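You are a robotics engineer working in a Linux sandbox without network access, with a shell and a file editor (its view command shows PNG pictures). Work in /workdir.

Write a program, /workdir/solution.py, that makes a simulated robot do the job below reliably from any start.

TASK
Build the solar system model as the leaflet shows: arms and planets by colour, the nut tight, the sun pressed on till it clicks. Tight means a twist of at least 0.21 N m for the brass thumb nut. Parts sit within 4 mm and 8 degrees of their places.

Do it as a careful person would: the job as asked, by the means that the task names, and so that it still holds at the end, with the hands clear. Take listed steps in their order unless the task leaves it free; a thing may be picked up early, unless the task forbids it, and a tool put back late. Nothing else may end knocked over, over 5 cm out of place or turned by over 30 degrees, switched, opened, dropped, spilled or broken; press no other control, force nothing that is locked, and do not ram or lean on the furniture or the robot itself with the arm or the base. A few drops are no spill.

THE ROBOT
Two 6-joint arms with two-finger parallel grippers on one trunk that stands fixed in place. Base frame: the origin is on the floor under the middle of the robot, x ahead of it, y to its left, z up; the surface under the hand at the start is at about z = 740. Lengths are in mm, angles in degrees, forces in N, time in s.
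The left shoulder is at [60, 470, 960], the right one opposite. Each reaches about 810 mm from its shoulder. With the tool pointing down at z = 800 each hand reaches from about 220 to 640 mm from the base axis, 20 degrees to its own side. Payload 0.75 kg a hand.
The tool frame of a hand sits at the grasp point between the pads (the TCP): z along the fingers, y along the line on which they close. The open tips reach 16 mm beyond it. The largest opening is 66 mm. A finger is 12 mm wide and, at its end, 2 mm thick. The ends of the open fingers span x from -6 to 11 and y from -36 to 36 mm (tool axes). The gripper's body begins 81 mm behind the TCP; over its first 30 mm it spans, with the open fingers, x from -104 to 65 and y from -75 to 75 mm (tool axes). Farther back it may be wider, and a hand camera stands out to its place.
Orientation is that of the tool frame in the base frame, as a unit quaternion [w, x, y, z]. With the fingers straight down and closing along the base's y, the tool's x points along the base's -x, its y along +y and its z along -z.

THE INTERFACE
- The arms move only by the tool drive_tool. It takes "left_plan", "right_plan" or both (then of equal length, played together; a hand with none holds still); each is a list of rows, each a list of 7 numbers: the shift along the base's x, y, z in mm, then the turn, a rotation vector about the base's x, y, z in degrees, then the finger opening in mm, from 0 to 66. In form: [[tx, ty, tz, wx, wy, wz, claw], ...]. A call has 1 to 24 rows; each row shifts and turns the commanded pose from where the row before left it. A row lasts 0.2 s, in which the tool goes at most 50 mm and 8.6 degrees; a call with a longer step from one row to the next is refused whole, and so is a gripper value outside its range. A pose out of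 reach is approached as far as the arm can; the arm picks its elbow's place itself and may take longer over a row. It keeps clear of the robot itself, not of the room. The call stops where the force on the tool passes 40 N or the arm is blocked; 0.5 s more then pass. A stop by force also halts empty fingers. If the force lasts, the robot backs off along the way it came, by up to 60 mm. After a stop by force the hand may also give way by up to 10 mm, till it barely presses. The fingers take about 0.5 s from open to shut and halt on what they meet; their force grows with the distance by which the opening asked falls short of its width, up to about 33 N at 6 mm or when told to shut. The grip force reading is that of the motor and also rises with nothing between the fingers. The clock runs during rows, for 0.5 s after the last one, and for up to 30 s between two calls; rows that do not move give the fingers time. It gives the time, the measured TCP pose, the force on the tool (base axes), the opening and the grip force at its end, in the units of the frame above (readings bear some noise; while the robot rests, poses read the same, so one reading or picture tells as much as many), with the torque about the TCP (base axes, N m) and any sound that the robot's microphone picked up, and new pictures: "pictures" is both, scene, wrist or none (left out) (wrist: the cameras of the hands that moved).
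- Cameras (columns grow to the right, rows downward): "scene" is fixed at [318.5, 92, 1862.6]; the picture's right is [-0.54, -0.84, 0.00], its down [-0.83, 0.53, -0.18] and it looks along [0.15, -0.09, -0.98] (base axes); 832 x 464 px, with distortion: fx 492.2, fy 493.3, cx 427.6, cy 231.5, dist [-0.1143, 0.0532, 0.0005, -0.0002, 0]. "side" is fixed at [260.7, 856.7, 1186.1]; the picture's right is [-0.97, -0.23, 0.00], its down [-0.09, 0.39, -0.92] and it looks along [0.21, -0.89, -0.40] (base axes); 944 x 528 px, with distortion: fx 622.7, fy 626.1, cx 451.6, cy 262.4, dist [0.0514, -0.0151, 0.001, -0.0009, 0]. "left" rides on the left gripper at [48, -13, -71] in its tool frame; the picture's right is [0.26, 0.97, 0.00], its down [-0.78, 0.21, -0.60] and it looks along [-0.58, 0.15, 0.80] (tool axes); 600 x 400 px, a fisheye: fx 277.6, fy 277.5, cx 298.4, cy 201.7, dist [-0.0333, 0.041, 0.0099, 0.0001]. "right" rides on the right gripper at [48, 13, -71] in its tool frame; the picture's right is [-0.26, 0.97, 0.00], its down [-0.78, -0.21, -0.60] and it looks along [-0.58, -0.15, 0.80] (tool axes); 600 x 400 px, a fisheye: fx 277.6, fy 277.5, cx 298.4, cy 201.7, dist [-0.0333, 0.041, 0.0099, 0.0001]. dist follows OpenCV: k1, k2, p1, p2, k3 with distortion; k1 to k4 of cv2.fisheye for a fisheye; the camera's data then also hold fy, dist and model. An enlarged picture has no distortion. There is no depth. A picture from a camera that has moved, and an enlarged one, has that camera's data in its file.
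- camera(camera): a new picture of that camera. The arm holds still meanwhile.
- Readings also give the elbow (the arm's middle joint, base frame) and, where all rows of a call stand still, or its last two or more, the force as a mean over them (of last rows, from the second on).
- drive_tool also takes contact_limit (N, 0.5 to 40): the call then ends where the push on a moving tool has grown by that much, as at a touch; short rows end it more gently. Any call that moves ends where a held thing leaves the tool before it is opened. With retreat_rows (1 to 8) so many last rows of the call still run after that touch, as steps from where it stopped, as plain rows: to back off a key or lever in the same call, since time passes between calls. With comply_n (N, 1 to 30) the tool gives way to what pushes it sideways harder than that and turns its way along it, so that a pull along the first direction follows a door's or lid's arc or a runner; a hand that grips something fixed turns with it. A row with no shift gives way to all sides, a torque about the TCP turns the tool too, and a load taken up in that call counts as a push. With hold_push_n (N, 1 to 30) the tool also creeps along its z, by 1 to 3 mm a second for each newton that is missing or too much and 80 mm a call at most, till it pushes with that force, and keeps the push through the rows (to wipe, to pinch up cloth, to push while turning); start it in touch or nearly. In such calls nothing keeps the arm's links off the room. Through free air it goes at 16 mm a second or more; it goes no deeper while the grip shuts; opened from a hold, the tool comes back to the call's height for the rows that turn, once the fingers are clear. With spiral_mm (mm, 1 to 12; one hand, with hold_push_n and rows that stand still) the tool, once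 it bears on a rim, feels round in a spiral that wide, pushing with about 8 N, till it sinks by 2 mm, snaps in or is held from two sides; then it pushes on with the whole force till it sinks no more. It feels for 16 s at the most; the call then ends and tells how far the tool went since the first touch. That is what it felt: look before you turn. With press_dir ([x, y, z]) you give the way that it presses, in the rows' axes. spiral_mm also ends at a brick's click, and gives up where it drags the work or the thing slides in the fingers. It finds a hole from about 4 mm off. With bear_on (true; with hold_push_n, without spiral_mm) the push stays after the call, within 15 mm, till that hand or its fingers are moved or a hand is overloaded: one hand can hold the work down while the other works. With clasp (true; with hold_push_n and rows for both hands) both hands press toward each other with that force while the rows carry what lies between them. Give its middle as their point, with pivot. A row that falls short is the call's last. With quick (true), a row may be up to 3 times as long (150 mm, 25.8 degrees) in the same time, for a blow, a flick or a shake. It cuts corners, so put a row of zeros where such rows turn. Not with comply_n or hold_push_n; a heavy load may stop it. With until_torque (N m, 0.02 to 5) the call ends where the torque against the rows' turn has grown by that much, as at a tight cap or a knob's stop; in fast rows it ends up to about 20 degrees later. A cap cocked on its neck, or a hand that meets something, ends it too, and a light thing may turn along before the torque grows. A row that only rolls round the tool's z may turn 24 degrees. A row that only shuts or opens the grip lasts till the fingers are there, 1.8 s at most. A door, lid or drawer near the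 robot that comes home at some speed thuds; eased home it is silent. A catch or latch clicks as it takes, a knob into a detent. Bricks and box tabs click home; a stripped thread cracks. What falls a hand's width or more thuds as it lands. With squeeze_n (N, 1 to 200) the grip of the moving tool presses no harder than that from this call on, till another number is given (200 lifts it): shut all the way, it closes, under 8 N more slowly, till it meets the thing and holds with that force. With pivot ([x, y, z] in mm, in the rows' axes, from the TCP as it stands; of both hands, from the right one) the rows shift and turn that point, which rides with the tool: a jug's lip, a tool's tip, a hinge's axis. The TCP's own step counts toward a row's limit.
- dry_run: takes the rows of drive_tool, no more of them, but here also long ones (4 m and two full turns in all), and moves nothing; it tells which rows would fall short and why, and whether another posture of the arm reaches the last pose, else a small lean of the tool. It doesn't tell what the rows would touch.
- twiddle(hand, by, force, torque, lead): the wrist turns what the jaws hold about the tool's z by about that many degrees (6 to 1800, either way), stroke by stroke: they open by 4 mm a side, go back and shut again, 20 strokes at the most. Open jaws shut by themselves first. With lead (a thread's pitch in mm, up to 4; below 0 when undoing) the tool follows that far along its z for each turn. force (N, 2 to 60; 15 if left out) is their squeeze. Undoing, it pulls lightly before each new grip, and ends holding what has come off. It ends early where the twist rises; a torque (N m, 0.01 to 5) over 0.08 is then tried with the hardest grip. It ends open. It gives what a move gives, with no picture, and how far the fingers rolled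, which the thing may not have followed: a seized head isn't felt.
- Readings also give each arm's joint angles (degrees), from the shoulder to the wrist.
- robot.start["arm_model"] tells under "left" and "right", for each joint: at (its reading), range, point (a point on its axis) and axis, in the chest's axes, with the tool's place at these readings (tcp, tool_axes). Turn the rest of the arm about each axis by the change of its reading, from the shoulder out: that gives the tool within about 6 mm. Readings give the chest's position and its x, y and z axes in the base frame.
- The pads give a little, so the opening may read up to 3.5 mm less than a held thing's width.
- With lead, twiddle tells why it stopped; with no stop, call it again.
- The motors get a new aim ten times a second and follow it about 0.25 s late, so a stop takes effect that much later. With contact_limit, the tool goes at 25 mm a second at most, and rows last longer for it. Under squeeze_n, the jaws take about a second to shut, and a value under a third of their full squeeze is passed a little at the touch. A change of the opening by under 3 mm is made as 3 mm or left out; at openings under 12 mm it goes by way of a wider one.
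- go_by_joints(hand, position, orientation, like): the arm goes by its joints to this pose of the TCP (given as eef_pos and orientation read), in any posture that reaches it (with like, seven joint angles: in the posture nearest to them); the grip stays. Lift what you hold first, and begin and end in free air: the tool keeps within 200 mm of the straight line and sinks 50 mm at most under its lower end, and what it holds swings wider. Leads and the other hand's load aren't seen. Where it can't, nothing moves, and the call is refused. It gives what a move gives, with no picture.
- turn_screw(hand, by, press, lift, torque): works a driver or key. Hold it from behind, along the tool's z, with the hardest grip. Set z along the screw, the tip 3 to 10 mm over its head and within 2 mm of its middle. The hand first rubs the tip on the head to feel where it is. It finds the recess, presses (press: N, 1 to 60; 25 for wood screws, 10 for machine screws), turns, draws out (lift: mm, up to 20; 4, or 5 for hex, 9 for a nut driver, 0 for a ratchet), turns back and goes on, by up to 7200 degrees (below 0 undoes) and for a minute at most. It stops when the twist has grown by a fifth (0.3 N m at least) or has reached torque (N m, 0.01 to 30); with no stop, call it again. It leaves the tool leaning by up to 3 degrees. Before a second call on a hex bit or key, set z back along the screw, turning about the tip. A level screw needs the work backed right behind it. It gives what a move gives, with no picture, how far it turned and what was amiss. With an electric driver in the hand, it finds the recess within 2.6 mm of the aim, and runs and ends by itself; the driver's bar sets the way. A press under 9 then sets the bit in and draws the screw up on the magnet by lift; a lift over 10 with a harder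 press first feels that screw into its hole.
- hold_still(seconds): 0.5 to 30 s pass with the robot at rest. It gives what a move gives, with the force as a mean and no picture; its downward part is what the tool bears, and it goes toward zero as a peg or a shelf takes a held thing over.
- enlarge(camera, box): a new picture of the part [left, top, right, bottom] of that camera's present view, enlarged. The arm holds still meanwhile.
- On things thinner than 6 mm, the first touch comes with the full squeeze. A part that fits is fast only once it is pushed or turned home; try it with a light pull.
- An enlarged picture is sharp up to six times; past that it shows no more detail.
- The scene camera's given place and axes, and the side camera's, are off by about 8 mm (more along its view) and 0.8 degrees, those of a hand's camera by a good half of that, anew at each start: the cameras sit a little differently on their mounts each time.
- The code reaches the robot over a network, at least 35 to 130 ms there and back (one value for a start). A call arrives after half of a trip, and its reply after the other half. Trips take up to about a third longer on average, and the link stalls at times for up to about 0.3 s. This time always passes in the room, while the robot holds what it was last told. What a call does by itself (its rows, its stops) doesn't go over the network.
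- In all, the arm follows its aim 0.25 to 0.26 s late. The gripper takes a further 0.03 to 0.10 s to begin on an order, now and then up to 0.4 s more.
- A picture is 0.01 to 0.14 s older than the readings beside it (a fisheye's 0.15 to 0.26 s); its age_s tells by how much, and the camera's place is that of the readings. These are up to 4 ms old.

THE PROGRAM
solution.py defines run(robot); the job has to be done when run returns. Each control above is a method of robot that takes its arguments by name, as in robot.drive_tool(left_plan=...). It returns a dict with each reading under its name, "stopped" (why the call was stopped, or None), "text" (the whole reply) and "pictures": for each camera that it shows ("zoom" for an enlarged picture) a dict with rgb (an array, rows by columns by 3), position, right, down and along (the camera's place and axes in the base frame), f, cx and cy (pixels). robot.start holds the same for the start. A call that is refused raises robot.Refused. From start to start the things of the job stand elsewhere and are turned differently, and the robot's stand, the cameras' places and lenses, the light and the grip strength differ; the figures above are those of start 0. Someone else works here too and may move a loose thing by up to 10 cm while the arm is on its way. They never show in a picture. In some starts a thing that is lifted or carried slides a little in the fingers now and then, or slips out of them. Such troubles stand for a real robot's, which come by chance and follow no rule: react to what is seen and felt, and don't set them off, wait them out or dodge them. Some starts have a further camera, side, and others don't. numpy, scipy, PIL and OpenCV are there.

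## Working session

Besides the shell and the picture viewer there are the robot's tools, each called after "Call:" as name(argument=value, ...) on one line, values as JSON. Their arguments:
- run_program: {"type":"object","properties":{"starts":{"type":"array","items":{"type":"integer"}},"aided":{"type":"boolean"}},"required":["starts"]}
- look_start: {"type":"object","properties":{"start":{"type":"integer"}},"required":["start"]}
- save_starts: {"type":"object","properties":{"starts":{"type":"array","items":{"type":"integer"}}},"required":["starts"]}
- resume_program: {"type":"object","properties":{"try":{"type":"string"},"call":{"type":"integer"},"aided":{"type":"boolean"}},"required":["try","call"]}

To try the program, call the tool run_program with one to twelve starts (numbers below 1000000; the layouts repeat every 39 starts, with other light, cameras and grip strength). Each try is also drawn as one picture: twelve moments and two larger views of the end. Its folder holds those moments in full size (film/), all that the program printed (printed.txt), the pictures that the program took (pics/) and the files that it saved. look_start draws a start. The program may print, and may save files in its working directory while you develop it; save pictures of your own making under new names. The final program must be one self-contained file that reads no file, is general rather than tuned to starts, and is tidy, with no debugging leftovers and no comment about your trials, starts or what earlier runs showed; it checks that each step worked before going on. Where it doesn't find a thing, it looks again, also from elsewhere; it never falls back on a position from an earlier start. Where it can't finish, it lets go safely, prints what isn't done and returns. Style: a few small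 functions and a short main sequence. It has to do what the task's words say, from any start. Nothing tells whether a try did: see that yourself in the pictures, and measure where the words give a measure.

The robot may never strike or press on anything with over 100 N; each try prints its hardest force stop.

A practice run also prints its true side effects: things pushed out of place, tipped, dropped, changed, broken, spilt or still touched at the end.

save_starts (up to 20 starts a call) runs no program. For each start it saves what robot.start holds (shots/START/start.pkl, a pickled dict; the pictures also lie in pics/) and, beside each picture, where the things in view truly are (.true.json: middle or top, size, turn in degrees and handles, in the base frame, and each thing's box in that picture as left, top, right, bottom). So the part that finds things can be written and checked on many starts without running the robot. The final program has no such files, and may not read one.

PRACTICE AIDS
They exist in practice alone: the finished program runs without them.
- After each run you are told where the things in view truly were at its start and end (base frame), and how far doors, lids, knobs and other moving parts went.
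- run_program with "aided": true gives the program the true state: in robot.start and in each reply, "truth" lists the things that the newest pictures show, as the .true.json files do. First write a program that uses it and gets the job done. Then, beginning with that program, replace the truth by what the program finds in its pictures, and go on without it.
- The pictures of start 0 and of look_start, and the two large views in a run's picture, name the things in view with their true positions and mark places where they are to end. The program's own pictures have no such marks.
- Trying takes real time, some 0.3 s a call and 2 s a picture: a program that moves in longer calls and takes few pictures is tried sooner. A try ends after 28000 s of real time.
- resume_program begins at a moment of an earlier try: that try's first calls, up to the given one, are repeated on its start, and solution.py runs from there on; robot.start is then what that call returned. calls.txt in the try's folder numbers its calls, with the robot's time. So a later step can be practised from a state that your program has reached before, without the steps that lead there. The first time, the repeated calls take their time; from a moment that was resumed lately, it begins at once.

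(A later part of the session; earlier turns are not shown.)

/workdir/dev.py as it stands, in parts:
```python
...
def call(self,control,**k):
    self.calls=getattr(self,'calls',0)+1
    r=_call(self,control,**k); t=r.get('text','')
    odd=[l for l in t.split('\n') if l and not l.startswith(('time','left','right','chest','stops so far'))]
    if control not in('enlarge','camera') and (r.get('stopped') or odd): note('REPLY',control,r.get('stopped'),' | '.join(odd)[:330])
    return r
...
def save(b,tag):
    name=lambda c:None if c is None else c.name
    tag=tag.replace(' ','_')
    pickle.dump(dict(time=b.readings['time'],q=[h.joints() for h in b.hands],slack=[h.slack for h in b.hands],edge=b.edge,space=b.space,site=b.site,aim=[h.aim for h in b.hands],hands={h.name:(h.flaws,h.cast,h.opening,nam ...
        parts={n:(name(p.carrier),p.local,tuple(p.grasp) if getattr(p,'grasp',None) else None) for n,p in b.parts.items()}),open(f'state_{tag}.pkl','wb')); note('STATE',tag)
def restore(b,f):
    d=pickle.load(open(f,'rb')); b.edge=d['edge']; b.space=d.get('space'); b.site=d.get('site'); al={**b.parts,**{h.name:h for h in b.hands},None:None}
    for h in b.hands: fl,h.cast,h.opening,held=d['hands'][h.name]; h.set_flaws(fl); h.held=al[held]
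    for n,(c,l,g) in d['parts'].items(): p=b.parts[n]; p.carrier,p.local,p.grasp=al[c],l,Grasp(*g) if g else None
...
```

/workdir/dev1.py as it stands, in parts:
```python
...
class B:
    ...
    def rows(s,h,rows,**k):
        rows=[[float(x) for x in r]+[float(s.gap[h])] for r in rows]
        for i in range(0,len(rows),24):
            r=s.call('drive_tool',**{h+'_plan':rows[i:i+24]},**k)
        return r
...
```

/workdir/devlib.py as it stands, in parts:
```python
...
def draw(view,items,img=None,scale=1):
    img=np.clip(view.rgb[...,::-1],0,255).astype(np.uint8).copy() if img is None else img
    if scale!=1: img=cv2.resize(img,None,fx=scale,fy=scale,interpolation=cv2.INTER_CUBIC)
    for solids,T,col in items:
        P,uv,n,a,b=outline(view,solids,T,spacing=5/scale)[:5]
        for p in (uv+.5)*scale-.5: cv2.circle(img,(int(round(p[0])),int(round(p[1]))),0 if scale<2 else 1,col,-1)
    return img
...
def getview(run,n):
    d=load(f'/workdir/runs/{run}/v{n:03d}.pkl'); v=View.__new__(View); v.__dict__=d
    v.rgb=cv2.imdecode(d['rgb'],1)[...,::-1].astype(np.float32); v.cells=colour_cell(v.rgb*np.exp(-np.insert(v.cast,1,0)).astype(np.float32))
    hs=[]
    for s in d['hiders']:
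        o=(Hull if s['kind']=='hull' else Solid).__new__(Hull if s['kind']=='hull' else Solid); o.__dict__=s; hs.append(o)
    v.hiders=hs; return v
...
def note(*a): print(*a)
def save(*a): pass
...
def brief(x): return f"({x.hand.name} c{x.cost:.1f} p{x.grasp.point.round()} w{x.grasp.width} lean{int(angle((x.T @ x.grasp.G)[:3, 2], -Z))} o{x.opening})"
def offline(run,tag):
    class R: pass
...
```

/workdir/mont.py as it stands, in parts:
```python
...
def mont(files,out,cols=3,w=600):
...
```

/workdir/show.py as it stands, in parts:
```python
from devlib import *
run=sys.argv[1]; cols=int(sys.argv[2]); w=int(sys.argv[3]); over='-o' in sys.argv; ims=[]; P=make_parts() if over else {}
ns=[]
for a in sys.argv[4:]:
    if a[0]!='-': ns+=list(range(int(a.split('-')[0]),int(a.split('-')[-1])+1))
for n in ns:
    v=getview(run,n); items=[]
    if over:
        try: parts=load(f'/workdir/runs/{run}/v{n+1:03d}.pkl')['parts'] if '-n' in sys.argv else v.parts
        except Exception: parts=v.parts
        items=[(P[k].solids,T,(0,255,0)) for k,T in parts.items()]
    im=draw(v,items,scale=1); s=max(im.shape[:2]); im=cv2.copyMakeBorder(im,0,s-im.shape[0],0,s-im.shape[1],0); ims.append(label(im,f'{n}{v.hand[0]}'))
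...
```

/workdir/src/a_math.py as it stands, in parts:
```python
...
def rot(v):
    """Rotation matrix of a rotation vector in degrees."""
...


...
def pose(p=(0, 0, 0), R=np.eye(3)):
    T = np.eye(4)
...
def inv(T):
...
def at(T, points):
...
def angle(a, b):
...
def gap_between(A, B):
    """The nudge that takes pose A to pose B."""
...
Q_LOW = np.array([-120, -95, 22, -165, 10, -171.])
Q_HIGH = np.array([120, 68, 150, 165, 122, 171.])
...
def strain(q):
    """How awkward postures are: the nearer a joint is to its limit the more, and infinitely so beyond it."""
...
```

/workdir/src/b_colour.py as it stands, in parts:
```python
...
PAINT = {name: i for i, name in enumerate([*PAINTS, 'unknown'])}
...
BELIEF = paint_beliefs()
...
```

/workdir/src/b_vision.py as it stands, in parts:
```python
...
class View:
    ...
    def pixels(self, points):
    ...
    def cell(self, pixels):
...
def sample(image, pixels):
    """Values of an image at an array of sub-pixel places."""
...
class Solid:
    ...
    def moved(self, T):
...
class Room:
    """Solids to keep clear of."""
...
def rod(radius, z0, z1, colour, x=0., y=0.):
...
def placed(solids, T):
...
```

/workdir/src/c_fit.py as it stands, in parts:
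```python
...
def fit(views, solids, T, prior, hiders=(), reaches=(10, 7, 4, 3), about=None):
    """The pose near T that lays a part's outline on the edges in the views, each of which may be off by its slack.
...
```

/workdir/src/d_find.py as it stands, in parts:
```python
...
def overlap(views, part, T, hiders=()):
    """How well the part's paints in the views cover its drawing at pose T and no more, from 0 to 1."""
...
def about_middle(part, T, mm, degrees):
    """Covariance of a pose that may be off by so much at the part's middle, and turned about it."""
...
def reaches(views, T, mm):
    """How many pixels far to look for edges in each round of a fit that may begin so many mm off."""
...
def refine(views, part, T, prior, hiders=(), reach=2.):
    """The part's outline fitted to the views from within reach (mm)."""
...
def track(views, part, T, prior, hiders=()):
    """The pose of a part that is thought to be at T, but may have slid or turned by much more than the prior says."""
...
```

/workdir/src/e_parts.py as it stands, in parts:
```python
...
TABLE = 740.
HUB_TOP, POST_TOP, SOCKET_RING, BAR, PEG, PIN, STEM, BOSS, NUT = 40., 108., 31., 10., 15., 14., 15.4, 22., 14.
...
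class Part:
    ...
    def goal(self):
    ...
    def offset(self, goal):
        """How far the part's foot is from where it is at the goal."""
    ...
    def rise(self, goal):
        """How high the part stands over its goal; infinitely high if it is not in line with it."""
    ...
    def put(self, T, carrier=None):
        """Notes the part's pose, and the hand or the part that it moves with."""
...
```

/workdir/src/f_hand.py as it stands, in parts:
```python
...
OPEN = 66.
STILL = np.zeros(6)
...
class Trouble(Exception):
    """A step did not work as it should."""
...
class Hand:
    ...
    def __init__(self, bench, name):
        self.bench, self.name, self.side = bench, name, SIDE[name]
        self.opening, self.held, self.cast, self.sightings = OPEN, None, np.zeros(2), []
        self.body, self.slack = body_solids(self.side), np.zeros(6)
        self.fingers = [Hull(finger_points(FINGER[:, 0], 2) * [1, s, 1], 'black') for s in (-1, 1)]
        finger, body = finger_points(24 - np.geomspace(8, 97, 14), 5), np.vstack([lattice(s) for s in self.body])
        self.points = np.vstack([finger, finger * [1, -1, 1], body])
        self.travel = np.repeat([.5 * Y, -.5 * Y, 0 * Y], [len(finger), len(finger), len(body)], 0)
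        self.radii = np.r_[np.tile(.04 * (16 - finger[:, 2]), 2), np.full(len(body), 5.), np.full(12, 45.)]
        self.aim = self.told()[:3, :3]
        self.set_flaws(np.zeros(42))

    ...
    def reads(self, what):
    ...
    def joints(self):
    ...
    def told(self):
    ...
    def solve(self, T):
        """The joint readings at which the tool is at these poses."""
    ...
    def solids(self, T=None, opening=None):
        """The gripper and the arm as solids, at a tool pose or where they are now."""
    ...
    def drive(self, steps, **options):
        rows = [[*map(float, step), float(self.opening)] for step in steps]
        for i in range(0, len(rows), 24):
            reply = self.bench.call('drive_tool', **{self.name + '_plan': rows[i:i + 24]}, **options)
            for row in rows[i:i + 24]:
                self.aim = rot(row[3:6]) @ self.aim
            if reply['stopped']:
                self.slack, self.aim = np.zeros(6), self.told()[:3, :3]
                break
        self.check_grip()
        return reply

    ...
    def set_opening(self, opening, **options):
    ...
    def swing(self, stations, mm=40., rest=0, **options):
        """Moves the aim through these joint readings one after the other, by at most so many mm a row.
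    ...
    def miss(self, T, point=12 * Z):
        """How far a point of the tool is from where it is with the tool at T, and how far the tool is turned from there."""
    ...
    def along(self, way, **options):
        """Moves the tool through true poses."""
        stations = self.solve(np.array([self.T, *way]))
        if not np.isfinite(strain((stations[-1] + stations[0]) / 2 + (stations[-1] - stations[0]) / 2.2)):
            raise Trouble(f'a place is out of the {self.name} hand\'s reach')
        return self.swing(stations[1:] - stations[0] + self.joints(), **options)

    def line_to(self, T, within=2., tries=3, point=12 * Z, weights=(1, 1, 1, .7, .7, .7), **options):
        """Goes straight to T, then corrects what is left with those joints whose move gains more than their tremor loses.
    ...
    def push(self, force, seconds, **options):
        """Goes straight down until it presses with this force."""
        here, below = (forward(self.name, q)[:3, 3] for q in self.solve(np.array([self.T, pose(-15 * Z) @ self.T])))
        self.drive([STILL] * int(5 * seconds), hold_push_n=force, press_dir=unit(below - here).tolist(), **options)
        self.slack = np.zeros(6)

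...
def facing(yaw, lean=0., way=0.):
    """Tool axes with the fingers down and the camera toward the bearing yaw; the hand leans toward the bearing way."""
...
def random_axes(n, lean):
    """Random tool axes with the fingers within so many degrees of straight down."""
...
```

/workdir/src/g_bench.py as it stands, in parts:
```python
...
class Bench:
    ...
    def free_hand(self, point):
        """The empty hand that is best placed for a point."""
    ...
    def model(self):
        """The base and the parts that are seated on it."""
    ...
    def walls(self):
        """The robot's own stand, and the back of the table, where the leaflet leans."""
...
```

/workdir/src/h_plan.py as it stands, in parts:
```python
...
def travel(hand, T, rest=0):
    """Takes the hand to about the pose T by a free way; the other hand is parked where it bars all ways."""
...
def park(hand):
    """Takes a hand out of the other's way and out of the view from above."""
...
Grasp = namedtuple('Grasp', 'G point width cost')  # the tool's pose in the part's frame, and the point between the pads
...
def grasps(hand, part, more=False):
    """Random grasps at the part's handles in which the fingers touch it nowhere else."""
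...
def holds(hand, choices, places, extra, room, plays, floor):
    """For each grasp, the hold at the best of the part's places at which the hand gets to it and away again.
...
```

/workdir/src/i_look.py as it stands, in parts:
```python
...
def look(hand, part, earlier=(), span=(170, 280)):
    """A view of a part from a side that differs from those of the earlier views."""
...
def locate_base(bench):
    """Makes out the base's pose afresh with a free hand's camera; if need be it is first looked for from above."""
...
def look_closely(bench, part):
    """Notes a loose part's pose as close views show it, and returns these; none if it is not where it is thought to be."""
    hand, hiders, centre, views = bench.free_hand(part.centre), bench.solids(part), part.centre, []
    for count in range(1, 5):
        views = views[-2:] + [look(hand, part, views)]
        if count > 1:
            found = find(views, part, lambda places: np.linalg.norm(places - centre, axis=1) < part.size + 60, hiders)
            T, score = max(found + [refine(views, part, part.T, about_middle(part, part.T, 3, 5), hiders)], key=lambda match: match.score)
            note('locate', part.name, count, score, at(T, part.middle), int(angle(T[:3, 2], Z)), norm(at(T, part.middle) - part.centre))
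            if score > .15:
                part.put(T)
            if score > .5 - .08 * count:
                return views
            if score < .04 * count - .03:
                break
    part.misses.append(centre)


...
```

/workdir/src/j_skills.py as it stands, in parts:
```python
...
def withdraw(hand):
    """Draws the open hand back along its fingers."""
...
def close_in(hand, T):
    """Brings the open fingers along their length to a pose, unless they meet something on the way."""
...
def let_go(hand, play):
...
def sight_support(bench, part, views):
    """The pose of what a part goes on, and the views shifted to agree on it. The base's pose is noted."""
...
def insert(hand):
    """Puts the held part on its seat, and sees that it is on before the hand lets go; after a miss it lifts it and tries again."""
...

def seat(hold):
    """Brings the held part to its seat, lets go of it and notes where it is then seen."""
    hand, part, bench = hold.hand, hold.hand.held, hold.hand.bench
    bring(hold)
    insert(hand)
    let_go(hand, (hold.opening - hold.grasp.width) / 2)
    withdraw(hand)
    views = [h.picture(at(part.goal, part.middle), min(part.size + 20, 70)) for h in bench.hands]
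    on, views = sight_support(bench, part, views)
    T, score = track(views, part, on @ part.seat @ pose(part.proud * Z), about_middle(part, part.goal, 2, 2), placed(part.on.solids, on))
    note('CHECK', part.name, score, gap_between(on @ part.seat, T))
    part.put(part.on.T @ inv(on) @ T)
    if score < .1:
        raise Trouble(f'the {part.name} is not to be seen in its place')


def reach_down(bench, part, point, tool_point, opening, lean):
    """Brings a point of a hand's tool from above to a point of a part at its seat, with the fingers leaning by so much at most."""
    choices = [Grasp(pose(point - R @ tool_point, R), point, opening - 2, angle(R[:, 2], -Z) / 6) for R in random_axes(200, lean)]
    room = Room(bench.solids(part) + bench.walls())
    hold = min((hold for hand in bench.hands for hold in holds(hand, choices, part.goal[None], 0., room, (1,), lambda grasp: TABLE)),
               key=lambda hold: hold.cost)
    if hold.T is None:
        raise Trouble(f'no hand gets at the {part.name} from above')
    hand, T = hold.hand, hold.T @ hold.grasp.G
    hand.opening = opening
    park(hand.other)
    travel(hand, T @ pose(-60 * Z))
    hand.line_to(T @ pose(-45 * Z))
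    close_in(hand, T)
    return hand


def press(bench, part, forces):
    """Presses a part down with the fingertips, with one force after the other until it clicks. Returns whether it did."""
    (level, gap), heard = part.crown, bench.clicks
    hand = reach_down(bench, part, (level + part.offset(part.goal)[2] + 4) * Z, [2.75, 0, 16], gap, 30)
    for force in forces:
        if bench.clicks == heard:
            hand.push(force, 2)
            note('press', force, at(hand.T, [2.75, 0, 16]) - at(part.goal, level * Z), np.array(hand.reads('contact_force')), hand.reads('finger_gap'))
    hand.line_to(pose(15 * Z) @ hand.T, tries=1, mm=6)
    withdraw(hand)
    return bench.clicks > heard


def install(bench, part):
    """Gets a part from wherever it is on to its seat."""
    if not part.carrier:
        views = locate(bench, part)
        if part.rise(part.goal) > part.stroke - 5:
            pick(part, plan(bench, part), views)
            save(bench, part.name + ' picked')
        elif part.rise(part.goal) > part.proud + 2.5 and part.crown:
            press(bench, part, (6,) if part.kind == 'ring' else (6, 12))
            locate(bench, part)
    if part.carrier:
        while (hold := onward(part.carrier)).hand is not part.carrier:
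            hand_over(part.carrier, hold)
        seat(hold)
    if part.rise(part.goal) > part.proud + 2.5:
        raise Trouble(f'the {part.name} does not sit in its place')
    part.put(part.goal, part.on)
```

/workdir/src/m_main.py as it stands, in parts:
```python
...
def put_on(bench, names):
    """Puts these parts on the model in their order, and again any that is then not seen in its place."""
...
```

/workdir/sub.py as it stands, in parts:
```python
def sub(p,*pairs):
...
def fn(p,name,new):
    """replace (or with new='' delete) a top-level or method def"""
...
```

View /workdir/tmp/m.png

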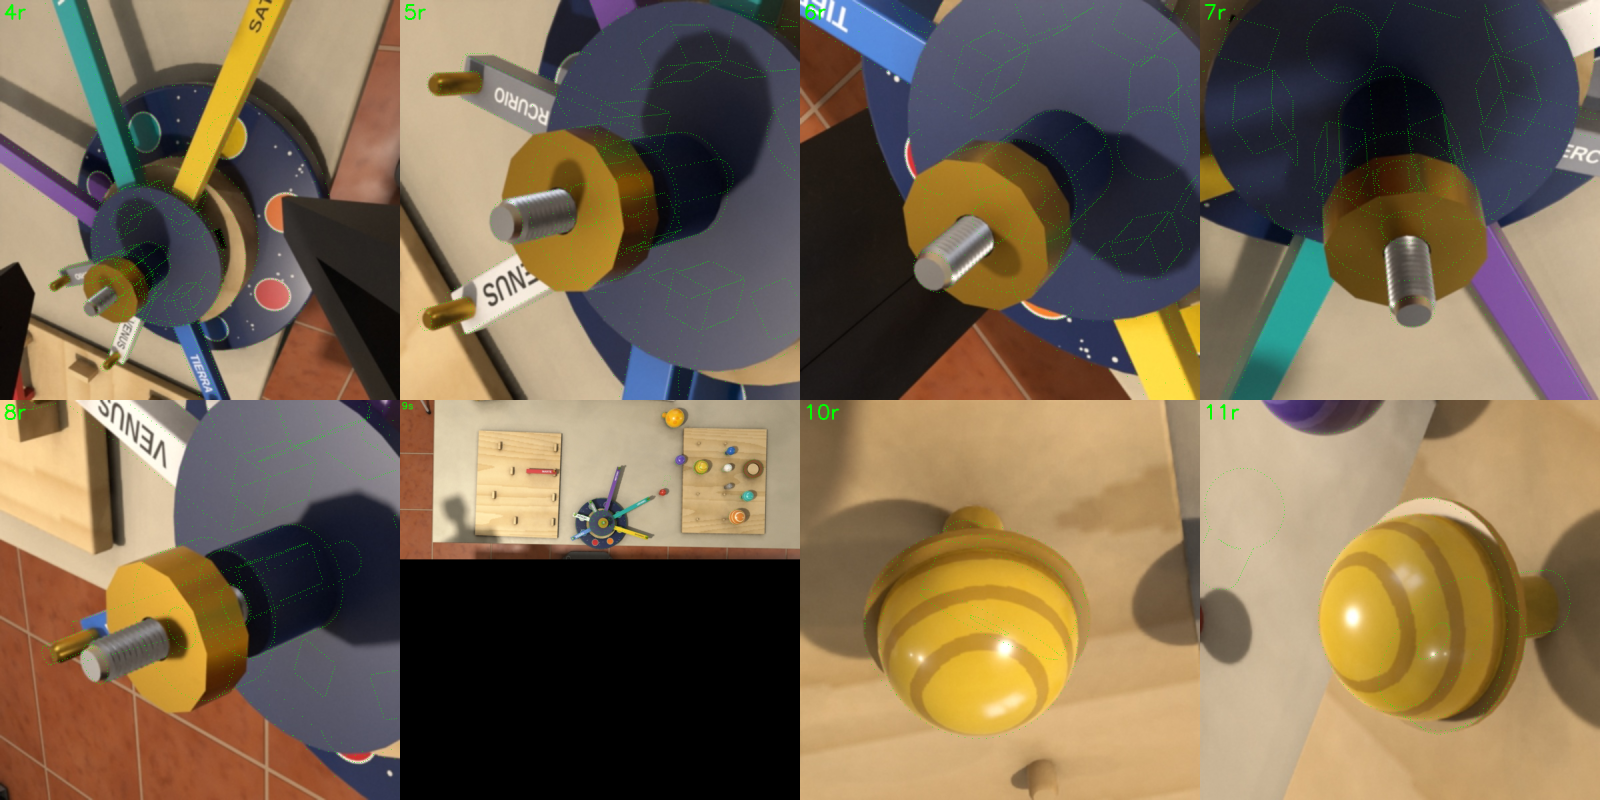

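```bash
cd /workdir && cat > t21.py <<'EOF'
from devlib import *
b=offline('032_start0','nut'); p=b.parts['nut']
vs=[getview('032_start0',n) for n in (5,6,7,8)]
b.base.put(vs[0].parts['base']); hid=b.solids(p); T0=p.goal@pose(7*Z)
for v in vs:
    T,_,share,vv=fit([v],p.solids,T0,about_middle(p,T0,3,3),hid,reaches([v],T0,3))
    uv=v.pixels(at(T,[[10,0,14],[0,10,14],[-10,0,14],[0,-10,14]])); 
    print(v.cast,share,overlap(vv,p,T,hid),gap_between(p.goal,T),sample(v.rgb,uv).mean(0),BELIEF[PAINT['brass'],v.cell(uv)], v.size)
T,_,share,vv=fit(vs[:3],p.solids,T0,about_middle(p,T0,3,3),hid,reaches(vs,T0,3)); print(share,overlap(vv,p,T,hid),gap_between(p.goal,T))
ims=[draw(v,[(p.solids,T,(0,255,0))]) for v in vv]+[cv2.cvtColor((BELIEF[PAINT['brass']][v.cells]*255).astype(np.uint8),cv2.COLOR_GRAY2BGR) for v in vv]
mont(ims,'tmp/m.png',3,400)
EOF
./py t21.py
```

```text
[ 0.04 -0.06] 0.5821422090220514 0.7205053023276897 [-0.04  0.15  6.82  0.06 -0.06  0.  ] [155.3  112.44  32.79] [0.93 0.93 0.93 0.95] [600 600]
[ 0.04 -0.06] 0.6150135585014814 0.8465352526593156 [ 0.64  0.06  7.38  0.09  0.03 -0.  ] [161.04 126.19  65.07] [0.93 0.93 0.   0.95] [600 600]
[ 0.04 -0.06] 0.6031917672695067 0.7889274357314535 [-0.53  0.58  7.16  0.22  0.38 -0.  ] [115.3   87.35  39.62] [0.95 0.96 0.95 0.01] [600 600]
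[ 0.04 -0.06] 0.5529116765037687 0.6353612742006983 [ 0.47 -0.99  7.51 -0.18  0.51 -0.  ] [167.4  128.97  57.04] [0.38 0.   0.71 0.95] [600 600]
0.6012316049165843 0.7839745577318024 [ 0.02  0.24  7.16  0.03  0.15 -0.01]
```

View /workdir/tmp/m.png

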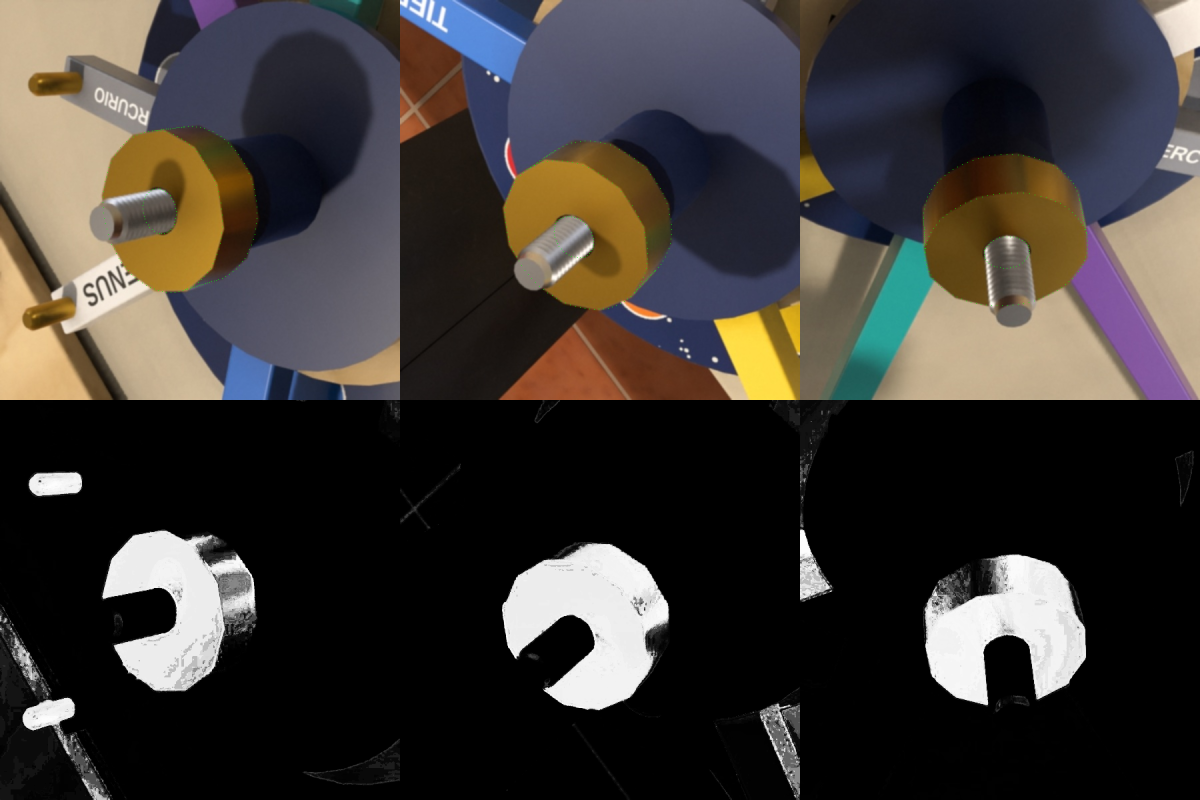

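```bash
cd /workdir && cat > src/l_nut.py <<'EOF'


# ---------------------------------------------------------------- the nut and the sun
PITCH, TIGHT = 1.25, .33  # the thread, and the twist asked for with a margin for the friction of the wrist


def steadying_hold(hand, avoid):
    """The hold at an arm of the model, as far out as can be, by which a hand keeps the base from turning."""
    bench, found = hand.bench, []
    for arm in [part for part in bench.model() if part.kind == 'arm']:
        choices = [grasp for grasp in grasps(hand, arm) if abs(grasp.G[1, 1]) > .9 and grasp.point[0] > 25]
        room = Room(bench.solids(arm) + bench.walls() + avoid)
        found += holds(hand, choices, arm.T[None], 0., room, (7, 5), lambda grasp: TABLE + 22)
    return min((hold._replace(cost=hold.cost + 300 / (SOCKET_RING + hold.grasp.point[0])) for hold in found), key=lambda hold: hold.cost)


def nut_holds(bench):
    """One hand's hold round the nut, with its wrist free to roll, and the other hand's hold that steadies the base."""
    nut, pairs = bench.parts['nut'], []
    for hand in bench.hands:
        hold = hold_from_above(hand, nut, (9 + nut.offset(nut.goal)[2]) * Z, 3 * Z, 46, 0, roll=70)
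        if hold.T is not None:
            T = hold.T @ hold.grasp.G
            pairs.append((hold, steadying_hold(hand.other, hand.solids(T, OPEN)[-2:] + [rod(125, -190, -55, 'black').moved(T), rod(65, -55, 16, 'black').moved(T)])))
    hold, steady = min(pairs, key=lambda pair: pair[0].cost + pair[1].cost, default=(None, None))
    if hold is None or steady.T is None:
        raise Trouble('the hands do not get at the nut and the base together')
    note('nut holds', brief(hold), brief(steady))
    return hold, steady


def tighten(bench):
    """Runs the nut down its thread and pulls it tight while the other hand holds the base, and sees that it is down on the disc."""
    nut = bench.parts['nut']
    hold, steady = nut_holds(bench)
    hand, twisted = hold.hand, False
    park(steady.hand)
    reach(hold)
    reach(steady)
    steady.hand.set_opening(0)
    note('steady', steady.hand.reads('finger_gap'))
    if not 8 < steady.hand.reads('finger_gap') < 15:
        raise Trouble('the fingers missed the arm')
    for _ in range(4):
        reply = hand.twiddle(by=900, force=15, lead=PITCH, torque=TIGHT)
        note('twiddled', hand.T[:3, 3] - nut.goal[:3, 3], hand.joints()[5], hand.reads('finger_gap'), steady.hand.miss(steady.T @ steady.grasp.G), reply['text'][-400:])
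        if reply['stopped']:
            break
    steady.hand.set_opening(steady.opening)
    withdraw(steady.hand)
    withdraw(hand)
    if seen_rise(bench, nut) > 2:
        raise Trouble('the nut does not get tight')


def seen_rise(bench, part):
    """How high over its seat a part that is on the post is seen to stand."""
    locate_base(bench)
    hand, views = bench.free_hand(part.centre), []
    for _ in range(2):
        views.append(look(hand, part, views))
    on, views = sight_support(bench, part, views)
    T, score = sight_seated(views, part, on)
    note('seen rise', part.name, score, gap_between(on @ part.seat, T))
    if score < .2:
        raise Trouble(f'the {part.name} is not to be seen on the post')
    part.put(part.on.T @ inv(on) @ T, part.on)
    return part.rise(part.goal)


def click_sun(bench):
    """Presses the sun until it clicks, or is seen to be down all the way."""
    sun = bench.parts['sun']
    clicked = press(bench, sun, (8, 14, 20, 26, 30))
    if seen_rise(bench, sun) > 1.5 + 2 * clicked:
        raise Trouble('the sun does not click home')
EOF
cat > tmp/e.py <<'EOF'
import sys; sys.path.insert(0,'/workdir')
from sub import *
fn('j_','reach_down','''
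def hold_from_above(hand, part, point, tool_point, opening, lean, roll=0):
    """The hold with a point of the tool at a point of a part on its seat. The fingers may lean by so many degrees,
    and the wrist must be free to roll by so many."""
    choices = [Grasp(pose(point - R @ tool_point, R), point, opening - 2, angle(R[:, 2], -Z) / 6) for R in random_axes(200, lean)]
    choices = [grasp for grasp in choices if abs(hand.solve(part.goal @ grasp.G)[5]) < 160 - roll] or choices
    room = Room(hand.bench.solids(part) + hand.bench.walls())
    return min(holds(hand, choices, part.goal[None], 0., room, (1,), lambda grasp: TABLE), key=lambda hold: hold.cost)


def reach(hold):
    """Brings a hand's open fingers to a hold."""
    hand, T = hold.hand, hold.T @ hold.grasp.G
    hand.opening = hold.opening
    travel(hand, T @ pose(-70 * Z))
    hand.line_to(T @ pose(-45 * Z))
    close_in(hand, T)
''')
sub('j_','''    hand = reach_down(bench, part, (level + part.offset(part.goal)[2] + 4) * Z, [2.75, 0, 16], gap, 30)
''','''    point = (level + part.offset(part.goal)[2] + 4) * Z
    hold = min((hold_from_above(hand, part, point, [2.75, 0, 16], gap, 30) for hand in bench.hands), key=lambda hold: hold.cost)
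    if hold.T is None:
        raise Trouble(f'no hand gets at the {part.name} from above')
    hand = hold.hand
    park(hand.other)
    reach(hold)
''','''def seat(hold):''','''def sight_seated(views, part, on):
    """The pose of a part that has been put on its seat but may not be down all the way; on is the pose of its support."""
    goal, hiders = on @ part.seat, placed(part.on.solids, on)
    prior = about_middle(part, goal, 2, 2)
    found = [refine(views, part, pose(rise * Z) @ goal, prior, hiders) for rise in np.arange(0, min(part.stroke, 16), 3.5)]
    return max(found + [track(views, part, pose(part.proud * Z) @ goal, prior, hiders)], key=lambda match: match.score)


def seat(hold):''',
'''track(views, part, on @ part.seat @ pose(part.proud * Z), about_middle(part, part.goal, 2, 2), placed(part.on.solids, on))''','sight_seated(views, part, on)',
'''    part.put(part.goal, part.on)''','''    part.put(part.goal @ pose(part.rise(part.goal) * bool(part.proud) * Z), part.on)''')
sub('i_','''[refine(views, part, part.T, about_middle(part, part.T, 3, 5), hiders)]''','''[track(views, part, part.T, about_middle(part, part.T, 3, 5), hiders)]''')
fn('f_','roll','''
    def twiddle(self, **options):
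        reply = self.bench.call('twiddle', hand=self.name, **options)
        self.slack, self.opening = np.zeros(6), self.reads('finger_gap')
        return reply
''')
fn('f_','twist','')
sub('f_','''            for row in rows[i:i + 24]:
                self.aim = rot(row[3:6]) @ self.aim
''','','self.slack, self.aim = np.zeros(6), self.told()[:3, :3]','self.slack = np.zeros(6)','''        self.aim = self.told()[:3, :3]
''','')
sub('dev.py','aim=[h.aim for h in b.hands],','')
EOF
python3 tmp/e.py; grep -n "reach\b" src/*.py | grep -v "def \|c_fit\|b_vision\|d_find" | head -20
cat > x6.py <<'EOF'
def experiment(b):
    restore(b,'../026_start0/state_nut_on.pkl'); L,R=b.hands
    for n in ('jupiter arm','mars arm'): b.parts[n].local=b.parts[n].carrier=None
    b.site=b.base.T
    p=b.parts['nut']; h=R; goal=p.goal
    h.line_to(pose(14*Z)@h.T); insert(h); let_go(h,6); withdraw(h); p.put(p.goal@pose(7*Z),p.on); save(b,'nut')
    tighten(b); save(b,'tight')
    put_on(b,['sun'])
    click_sun(b); save(b,'clicked')
EOF
./mk x6.py; cat > t22.py <<'EOF'
from devlib import *
b=offline('032_start0','nut'); p=b.parts['nut']; p.put(p.goal@pose(7*Z),p.on)
t=time.time(); hold,st=nut_holds(b); print(time.time()-t, hold.hand.solve(hold.T@hold.grasp.G), st.hand.solve(st.T@st.grasp.G), st.T@st.grasp.G)
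EOF
./py t22.py
```

```text
src/a_math.py:118:    """Joint angles for tool poses, with the elbow up and the wrist not flipped; the arm is stretched for those out of reach."""
src/e_parts.py:104:    reach = radius + STEM
src/e_parts.py:105:    lying = np.degrees(np.arccos(radius / np.hypot(reach, stem)) + np.arctan2(stem, reach))
src/e_parts.py:106:    solids = [ball(radius - .4, 0, colour), rod(stem, -reach, -.8 * radius, colour), *more]
src/e_parts.py:108:    handles += [Handle((4 - reach) * Z, (8 - reach) * Z, 2 * stem, X + Y, 9, (9, 13), .5)]
src/e_parts.py:110:                on, pose(foot + reach * Z), stroke, (.9 * radius, .85 * radius))
src/f_hand.py:176:            raise Trouble(f'a place is out of the {self.name} hand\'s reach')
src/i_look.py:98:    return fit([view], base.solids, slide(view, base.solids, base.T, (), reach)[0], spread(10, 4), (), (14, 10, 7, 4, 3))[:3]
src/j_skills.py:255:    reach(hold)
src/k_site.py:18:    """A pose of the base on bare table at which the hands reach all its seats, and the loose parts that are in its way."""
src/k_site.py:26:        return np.maximum(np.linalg.norm(points[..., :2] - shoulder(hand)[:2], axis=-1) - reach, 0)
src/k_site.py:44:    reach = np.linalg.norm(places - shoulder(hand.name), axis=1)
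src/k_site.py:45:    costs = np.exp((35 - gaps) / 15) + np.exp((reach - 650) / 40) + np.exp((bench.edge + 90 - places[:, 0]) / 30)
src/l_nut.py:38:    reach(hold)
src/l_nut.py:39:    reach(steady)
nut holds (left c0.8 p[ 0.  0. 16.] w44 lean0 o46) (right c3.7 p[122.   0.   5.] w12 lean37 o26)
4.018513441085815 [57.31 50.13 54.08  1.84 78.7  -0.25] [28.7  42.58 85.31 39.02 61.94 59.53] [[  -0.38    0.88   -0.29  434.49]
 [   0.7     0.48    0.53 -145.29]
 [   0.61   -0.     -0.79  793.64]
 [   0.      0.      0.      1.  ]]
```

```bash
cd /workdir && sed -i 's/^def reach(hold)/def approach(hold)/; s/^    reach(hold)/    approach(hold)/; s/^    reach(steady)/    approach(steady)/' src/j_skills.py src/l_nut.py && cat > tmp/e.py <<'EOF'
import sys; sys.path.insert(0,'/workdir')
from sub import *
sub('f_','''        if not np.isfinite(strain((stations[-1] + stations[0]) / 2 + (stations[-1] - stations[0]) / 2.2)):
''','''        spare = np.minimum(stations - Q_LOW, Q_HIGH - stations)
        if (spare[-1] < np.minimum(spare[0], 0) - 3).any():
''')
EOF
python3 tmp/e.py; ./mk x6.py
```

```text
(no output)
```

Call:
resume_program(try="026_start0", call=546)

```text
start 0: the program ran to its end; ended at 1255 s after 58 calls; force stops 2, the hardest at 40 N; side effects: solar jupiter arm on the floor; solar nut is still touched; picture: runs/033_start0/film.png
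truly, at the start (base frame, mm): solar system base middle [408.0, -4.0, 794.0], turned -12.0 degrees; mercury arm middle [385.0, 331.0, 757.0], turned 60.0 degrees; venus arm middle [600.0, 331.0, 757.0], turned 154.0 degrees; earth arm middle [323.0, 190.0, 757.0], turned 147.0 degrees; mars arm middle [507.0, 186.0, 771.0], turned -91.0 degrees; jupiter arm middle [489.0, 384.0, 758.0], turned -72.0 degrees; saturn arm middle [338.0, 341.0, 757.0], turned 114.0 degrees; uranus arm middle [584.0, 209.0, 771.0], turned -91.0 degrees; neptune arm middle [475.0, 147.0, 757.0], turned 147.0 degrees; mercury ball middle [470.0, -395.0, 767.0], turned 96.0 degrees; venus ball middle [526.0, -388.0, 770.0], turned -40.0 degrees; earth ball middle [578.0, -396.0, 771.0], turned 106.0 degrees; mars ball middle [449.0, -193.0, 758.0], turned 93.0 degrees; jupiter ball middle [375.0, -414.0, 781.0], turned 78.0 degrees; saturn ball middle [526.0, -305.0, 777.0], turned 160.0 degrees; uranus ball middle [440.0, -449.0, 774.0], turned -6.0 degrees
truly, at the end (base frame, mm): solar system base middle [351.0, 7.0, 794.0], turned -174.0 degrees; mercury arm middle [396.0, 33.0, 784.0], turned 29.0 degrees; venus arm middle [367.0, 64.0, 784.0], turned 74.0 degrees; earth arm middle [319.0, 64.0, 783.0], turned 120.0 degrees; mars arm middle [505.0, 184.0, 771.0], turned -91.0 degrees; jupiter arm middle [446.0, 207.0, 31.0], turned 148.0 degrees; saturn arm middle [326.0, -76.0, 782.0], turned -106.0 degrees; uranus arm middle [397.0, -76.0, 781.0], turned -61.0 degrees; neptune arm middle [450.0, -21.0, 780.0], turned -16.0 degrees; mercury ball middle [470.0, -395.0, 767.0], turned 96.0 degrees; venus ball middle [526.0, -388.0, 770.0], turned -40.0 degrees; earth ball middle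 [578.0, -396.0, 771.0], turned 106.0 degrees; mars ball middle [449.0, -193.0, 758.0], turned 93.0 degrees; jupiter ball middle [375.0, -414.0, 781.0], turned 78.0 degrees; saturn ball middle [526.0, -305.0, 777.0], turned 160.0 degrees; uranus ball middle [440.0, -449.0, 774.0], turned -6.0 degrees
EXC
```

```bash
cd /workdir; W=420 N=120 ./lg 033
```

```text
runs/033_start0
1058 support 0.64 [-0.1 0.2 0.1 0 0.2 -0.1]
1058 measure 0.39 [-1.6 -0.8 -5.2 0.8 -1.5 -37.8]
1067 hover 1.49 [-0.8 -0.3 -1.4]
1068 entry [-0.4 0 -9.9]
1071 pushed [-0.3 -0.2 7.1]
1071 support 0.73 [0.2 -0.1 -0.3 0 0 0 ]
1071 measure 0.44 [0.2 -0.1 -0.1 0.2 -1.3 0 ]
1077 STATE nut
1077 nut holds (left c0.8 p[0 0 16.] w44 lean0 o46) (right c3.4 p[122 0 5.] w12 lean34 o26)
1102 close in [1.2 -0.6 4.7 -0.2 -0.3 -0.2]
1116 close in [-0.5 -0.8 -1.2 -0.3 0.3 0.2]
1119 steady 10.60
1193 REPLY twiddle None fingers rolled: 188.0 | strokes: 5
1193 twiddled [1.9 -2.1 -1.6] -172.70 65.60 [0.6 -0.5 -1.3 0.1 0.5 0 ] .128]
right_contact_force: [0.3, -0.1, -0.2]
right_mean force: [0.38, 0.03, 0.07]
right_ft_torque: [-0.01, -0.01, -0.02]
right_finger_gap: 10.6
right_gripper_force: 33.0
right_joint angles: [30.3, 41.7, 0.0, 86.1, 35.1, 59.6, 62.7]
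right_elbow: [271.0, -347.0, 1145.0]
chest position: [-0.1, 0.1, 959.9]
chest axes: [[1.0, 0.0, 0.0], [0.0, 1.0, 0.0], [0.0, 0.0, 1.0]]
fingers rolled: 188.0
strokes: 5
1223 REPLY twiddle the arm has no room for the strokes fingers rolled: 34.0 | strokes: 3 | stopped: the arm has no room for the strokes
1223 twiddled [0.9 0.3 0.9] -152.30 23.40 [0.7 -0.6 -1.4 0.1 0.5 0 ] 128]
right_contact_force: [-0.5, 0.4, 0.8]
right_ft_torque: [0.0, 0.0, 0.02]
right_finger_gap: 10.6
right_gripper_force: 33.4
right_joint angles: [30.3, 41.7, 0.0, 86.1, 35.1, 59.6, 62.7]
right_elbow: [270.1, -347.0, 1145.0]
chest position: [-0.1, 0.1, 959.9]
chest axes: [[1.0, 0.0, 0.0], [0.0, 1.0, 0.0], [0.0, 0.0, 1.0]]
fingers rolled: 34.0
strokes: 3
stopped: the arm has no room for the strokes
1233 REPLY drive_tool stopped in row 2 (left hand): the force on the tool passed its limit at 40 N (the readings are from after the stop); the commanded pose is now the measured one stopped in row 2 (left hand): the force on the tool passed its limit at 40 N (the readings are from after the stop); the commanded pose is now the measured one
1237 locate base 0.41 [-0.8 6.4 0 0 0 -1.2]
1246 locate base 0.41 [-0.9 6.5 0 0 0 -3.1]
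1253 locate base 0.33 [0.4 5.6 0 0 0 -3 ]
1255 REPLY drive_tool stopped in row 4 (left hand): the force on the tool passed its limit at 40 N (the readings are from after the stop); the commanded pose is now the measured one stopped in row 4 (left hand): the force on the tool passed its limit at 40 N (the readings are from after the stop); the commanded pose is now the measured one
1255 Traceback (most recent call last):
 line 2148, in experiment
 line 1959, in tighten
 line 1965, in seen_rise
 line 1456, in locate_base
 line 1402, in base_from_above
 line 1330, in overview
 line 1133, in park
<run_path>.Trouble: the left hand cannot get out of the way

1255 cpu 12.53 rss 387
```

View /workdir/runs/033_start0/film.png

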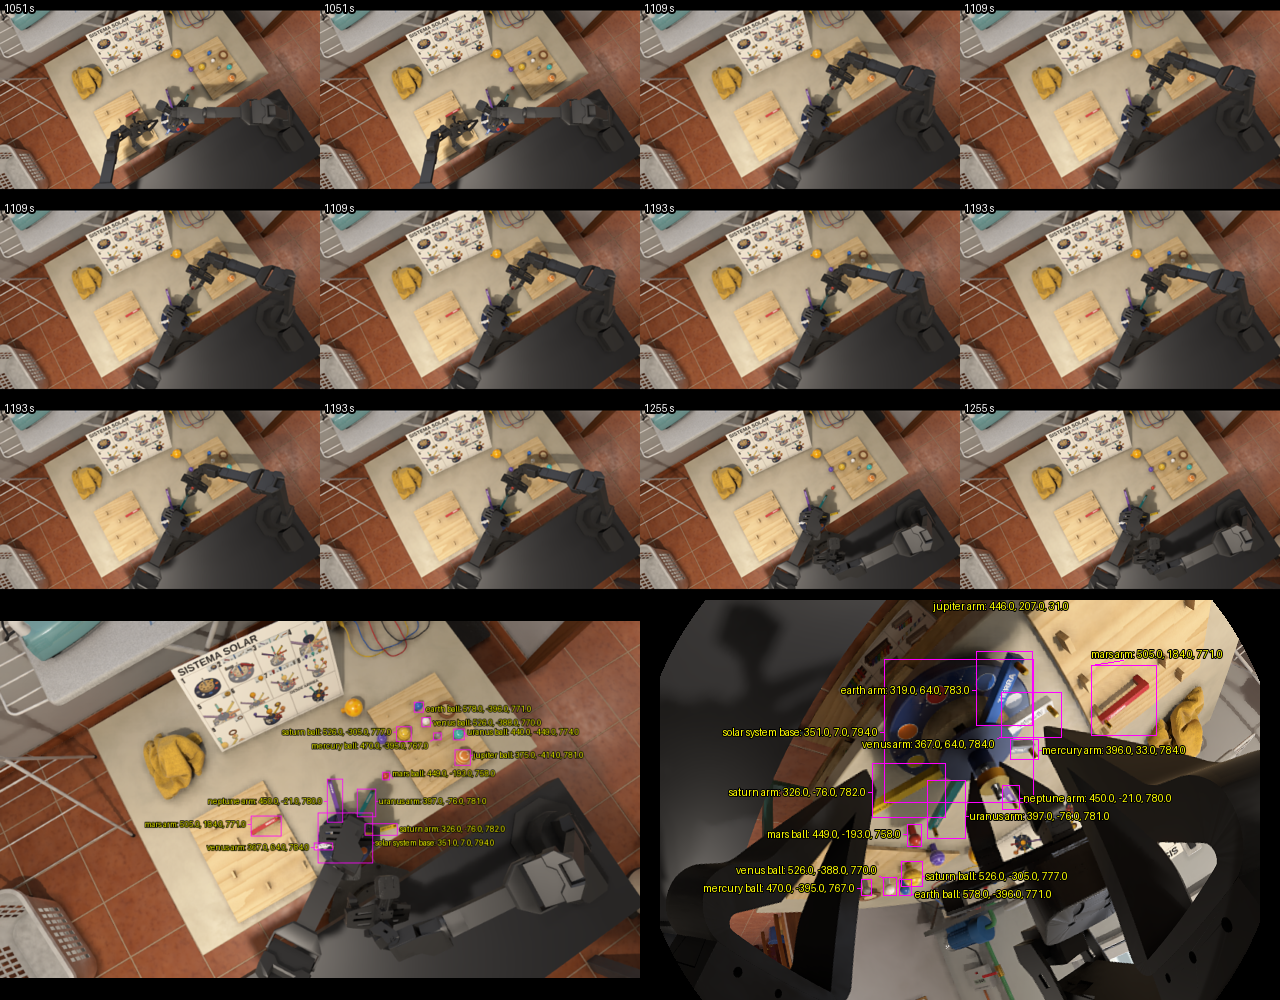

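```bash
cd /workdir && ls runs/033_start0/film runs/033_start0/pics | head -40; ./py show.py 033_start0 3 450 4-6
```

```text
runs/033_start0/film:
00_1051s.png
01_1051s.png
02_1109s.png
03_1109s.png
04_1109s.png
05_1109s.png
06_1193s.png
07_1193s.png
08_1193s.png
09_1193s.png
10_1255s.png
11_1255s.png

runs/033_start0/pics:
615_zoom.json
615_zoom.png
616_zoom.json
616_zoom.png
626_zoom.json
626_zoom.png
627_zoom.json
627_zoom.png
665_zoom.json
665_zoom.png
668_zoom.json
668_zoom.png
670_zoom.json
670_zoom.png
```

View /workdir/tmp/m.png

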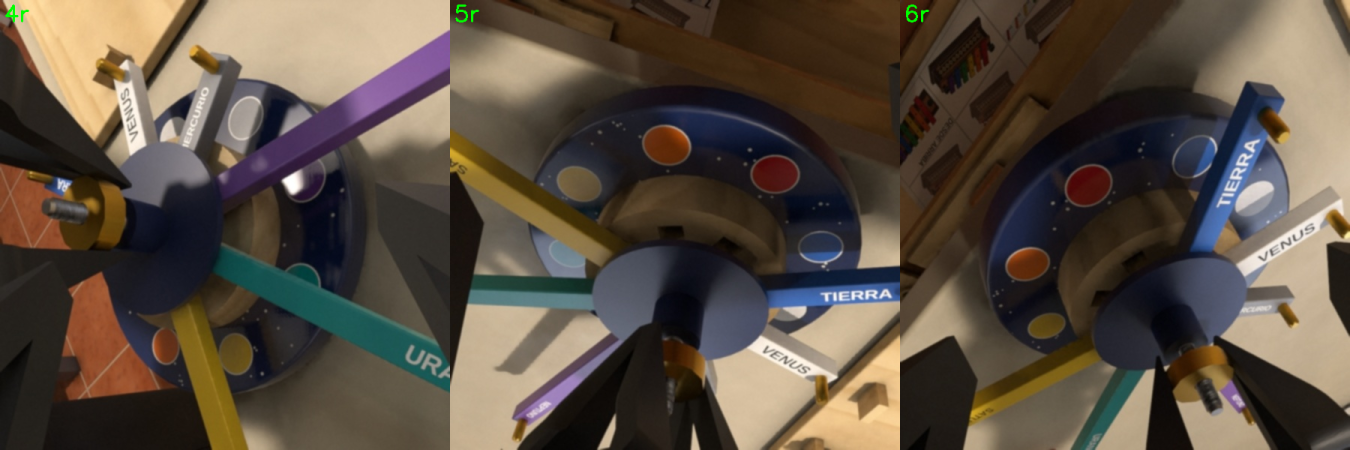

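```bash
cd /workdir && W=150 N=60 ./lg 029 | head -50; sed -n '/^def tighten/,/^def [a-su-z]/p' runs/030_start0/solution.py | head -50;  sed -n '/^def experiment/,$p' runs/029_start0/solution.py | head -30
```

```text
runs/029_start0
57 REPLY drive_tool stopped in row 2 (right hand): the force on the tool changed by as much as was asked; the commanded pose now lies on the row's lin
def tighten(bench):
    """Runs the nut down its thread, stroke by stroke, and pulls it tight."""
    hand, snug = grip_for_turning(bench), False
    for _ in range(14):
        new_grip(hand)
        if snug and pull_tight(hand):
            hand.set_opening(44)
            return withdraw(hand)
        snug = hand.roll(150 - hand.side * hand.joints()[5], 4, until_torque=.1)['stopped']
        note('stroke', hand.joints()[5], hand.twist())
    raise Trouble('the nut does not get tight')


# ---------------------------------------------------------------- the job
INNER, OUTER = ['mars', 'earth', 'venus', 'mercury'], ['neptune', 'uranus', 'saturn', 'jupiter']
LEAFLET = [name + ' arm' for name in INNER + OUTER] + ['clamp disc', 'nut', 'sun'] + INNER + OUTER + ['ring']


def back_off(hand):
def experiment(b):
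    L,R=b.hands; h=R; log=[]
    call=b.call
    def logged(control,**k):
        r=call(control,**k)
        if control=='drive_tool': log.append((k,{x:r[x] for x in r if x not in('pictures',)}))
        return r
    b.call=logged
    log.append(({}, {x:b.readings[x] for x in b.readings if x!='pictures'}))
    for i in range(24):
        T=pose(RANDOM.uniform([300,-350,930],[450,-150,1050]),facing(RANDOM.uniform(100,260),RANDOM.uniform(0,20),RANDOM.uniform(0,360)))
        h.swing([h.solve(T)],rest=3)
        if i%2: h.line_to(pose([0,0,-10])@T,tries=2)
        if i==14: h.drive([np.r_[0,0,-3,0,0,0]]*8,contact_limit=.5); h.drive([STILL]*3)
        if i==19: h.push(3,.6); h.drive([STILL]*3)
    pickle.dump(log,open('log.pkl','wb'))
```

```bash
cd /workdir && cat > x8.py <<'EOF'
def experiment(b):
    L,R=b.hands; h=R
    T=pose([360,-60,930],facing(90)); q=h.solve(T); q[5]=-150; h.swing([q],rest=3)
    T=h.T; h.line_to(pose(-15*Z)@T); h.line_to(pose(-20*Z)@T,within=1); q0=h.joints(); p0=h.told()[:3,3]
    def show(t): note(t,h.joints()[5],h.told()[:3,3]-p0,(h.joints()-q0)[:5]*10,np.array(h.reads('contact_force')),h.told()[:3,2]@h.reads('ft_torque'))
    for way in (1,-1):
        for i in range(6): h.swing([h.joints()+[0,0,0,0,0,50*way]],rest=2); show('swing')
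    for way in (1,-1):
        for i in range(3): h.drive([np.r_[0,0,0,h.told()[:3,2]*20*way]]*5+[STILL]*2); show('fast')
    h.drive([np.r_[0,0,0,h.told()[:3,2]*6]]*15+[STILL]*2,until_torque=.3); show('until')
    h.drive([np.r_[0,0,0,h.told()[:3,2]*6]]*15+[STILL]*2,until_torque=.02); show('until')
    h.drive([np.r_[0,0,0,h.told()[:3,2]*6]]*15+[STILL]*2,until_torque=.02); show('until')
EOF
./mk x8.py
```

```text
(no output)
```

Call:
run_program(starts=[0])

```text
start 0: the program ran to its end; ended at 71 s after 25 calls; force stops 0; side effects: none; picture: runs/034_start0/film.png
truly, at the start (base frame, mm): solar system base middle [408.0, -4.0, 794.0], turned -12.0 degrees; mercury arm middle [385.0, 331.0, 757.0], turned 60.0 degrees; venus arm middle [600.0, 331.0, 757.0], turned 154.0 degrees; earth arm middle [323.0, 190.0, 757.0], turned 147.0 degrees; mars arm middle [507.0, 186.0, 771.0], turned -91.0 degrees; jupiter arm middle [489.0, 384.0, 758.0], turned -72.0 degrees; saturn arm middle [338.0, 341.0, 757.0], turned 114.0 degrees; uranus arm middle [584.0, 209.0, 771.0], turned -91.0 degrees; neptune arm middle [475.0, 147.0, 757.0], turned 147.0 degrees; mercury ball middle [470.0, -395.0, 767.0], turned 96.0 degrees; venus ball middle [526.0, -388.0, 770.0], turned -40.0 degrees; earth ball middle [578.0, -396.0, 771.0], turned 106.0 degrees; mars ball middle [449.0, -193.0, 758.0], turned 93.0 degrees; jupiter ball middle [375.0, -414.0, 781.0], turned 78.0 degrees; saturn ball middle [526.0, -305.0, 777.0], turned 160.0 degrees; uranus ball middle [440.0, -449.0, 774.0], turned -6.0 degrees
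truly, at the end (base frame, mm): solar system base middle [408.0, -4.0, 794.0], turned -12.0 degrees; mercury arm middle [385.0, 331.0, 757.0], turned 60.0 degrees; venus arm middle [600.0, 331.0, 757.0], turned 154.0 degrees; earth arm middle [323.0, 190.0, 757.0], turned 147.0 degrees; mars arm middle [507.0, 186.0, 771.0], turned -91.0 degrees; jupiter arm middle [489.0, 384.0, 758.0], turned -72.0 degrees; saturn arm middle [338.0, 341.0, 757.0], turned 114.0 degrees; uranus arm middle [584.0, 209.0, 771.0], turned -91.0 degrees; neptune arm middle [475.0, 147.0, 757.0], turned 147.0 degrees; mercury ball middle [470.0, -395.0, 767.0], turned 96.0 degrees; venus ball middle [526.0, -388.0, 770.0], turned -40.0 degrees; earth ball middle [578.0, -396.0, 771.0], turned 106.0 degrees; mars ball middle [449.0, -193.0, 758.0], turned 93.0 degrees; jupiter ball middle [375.0, -414.0, 781.0], turned 78.0 degrees; saturn ball middle [526.0, -305.0, 777.0], turned 160.0 degrees; uranus ball middle [440.0, -449.0, 774.0], turned -6.0 degrees
```

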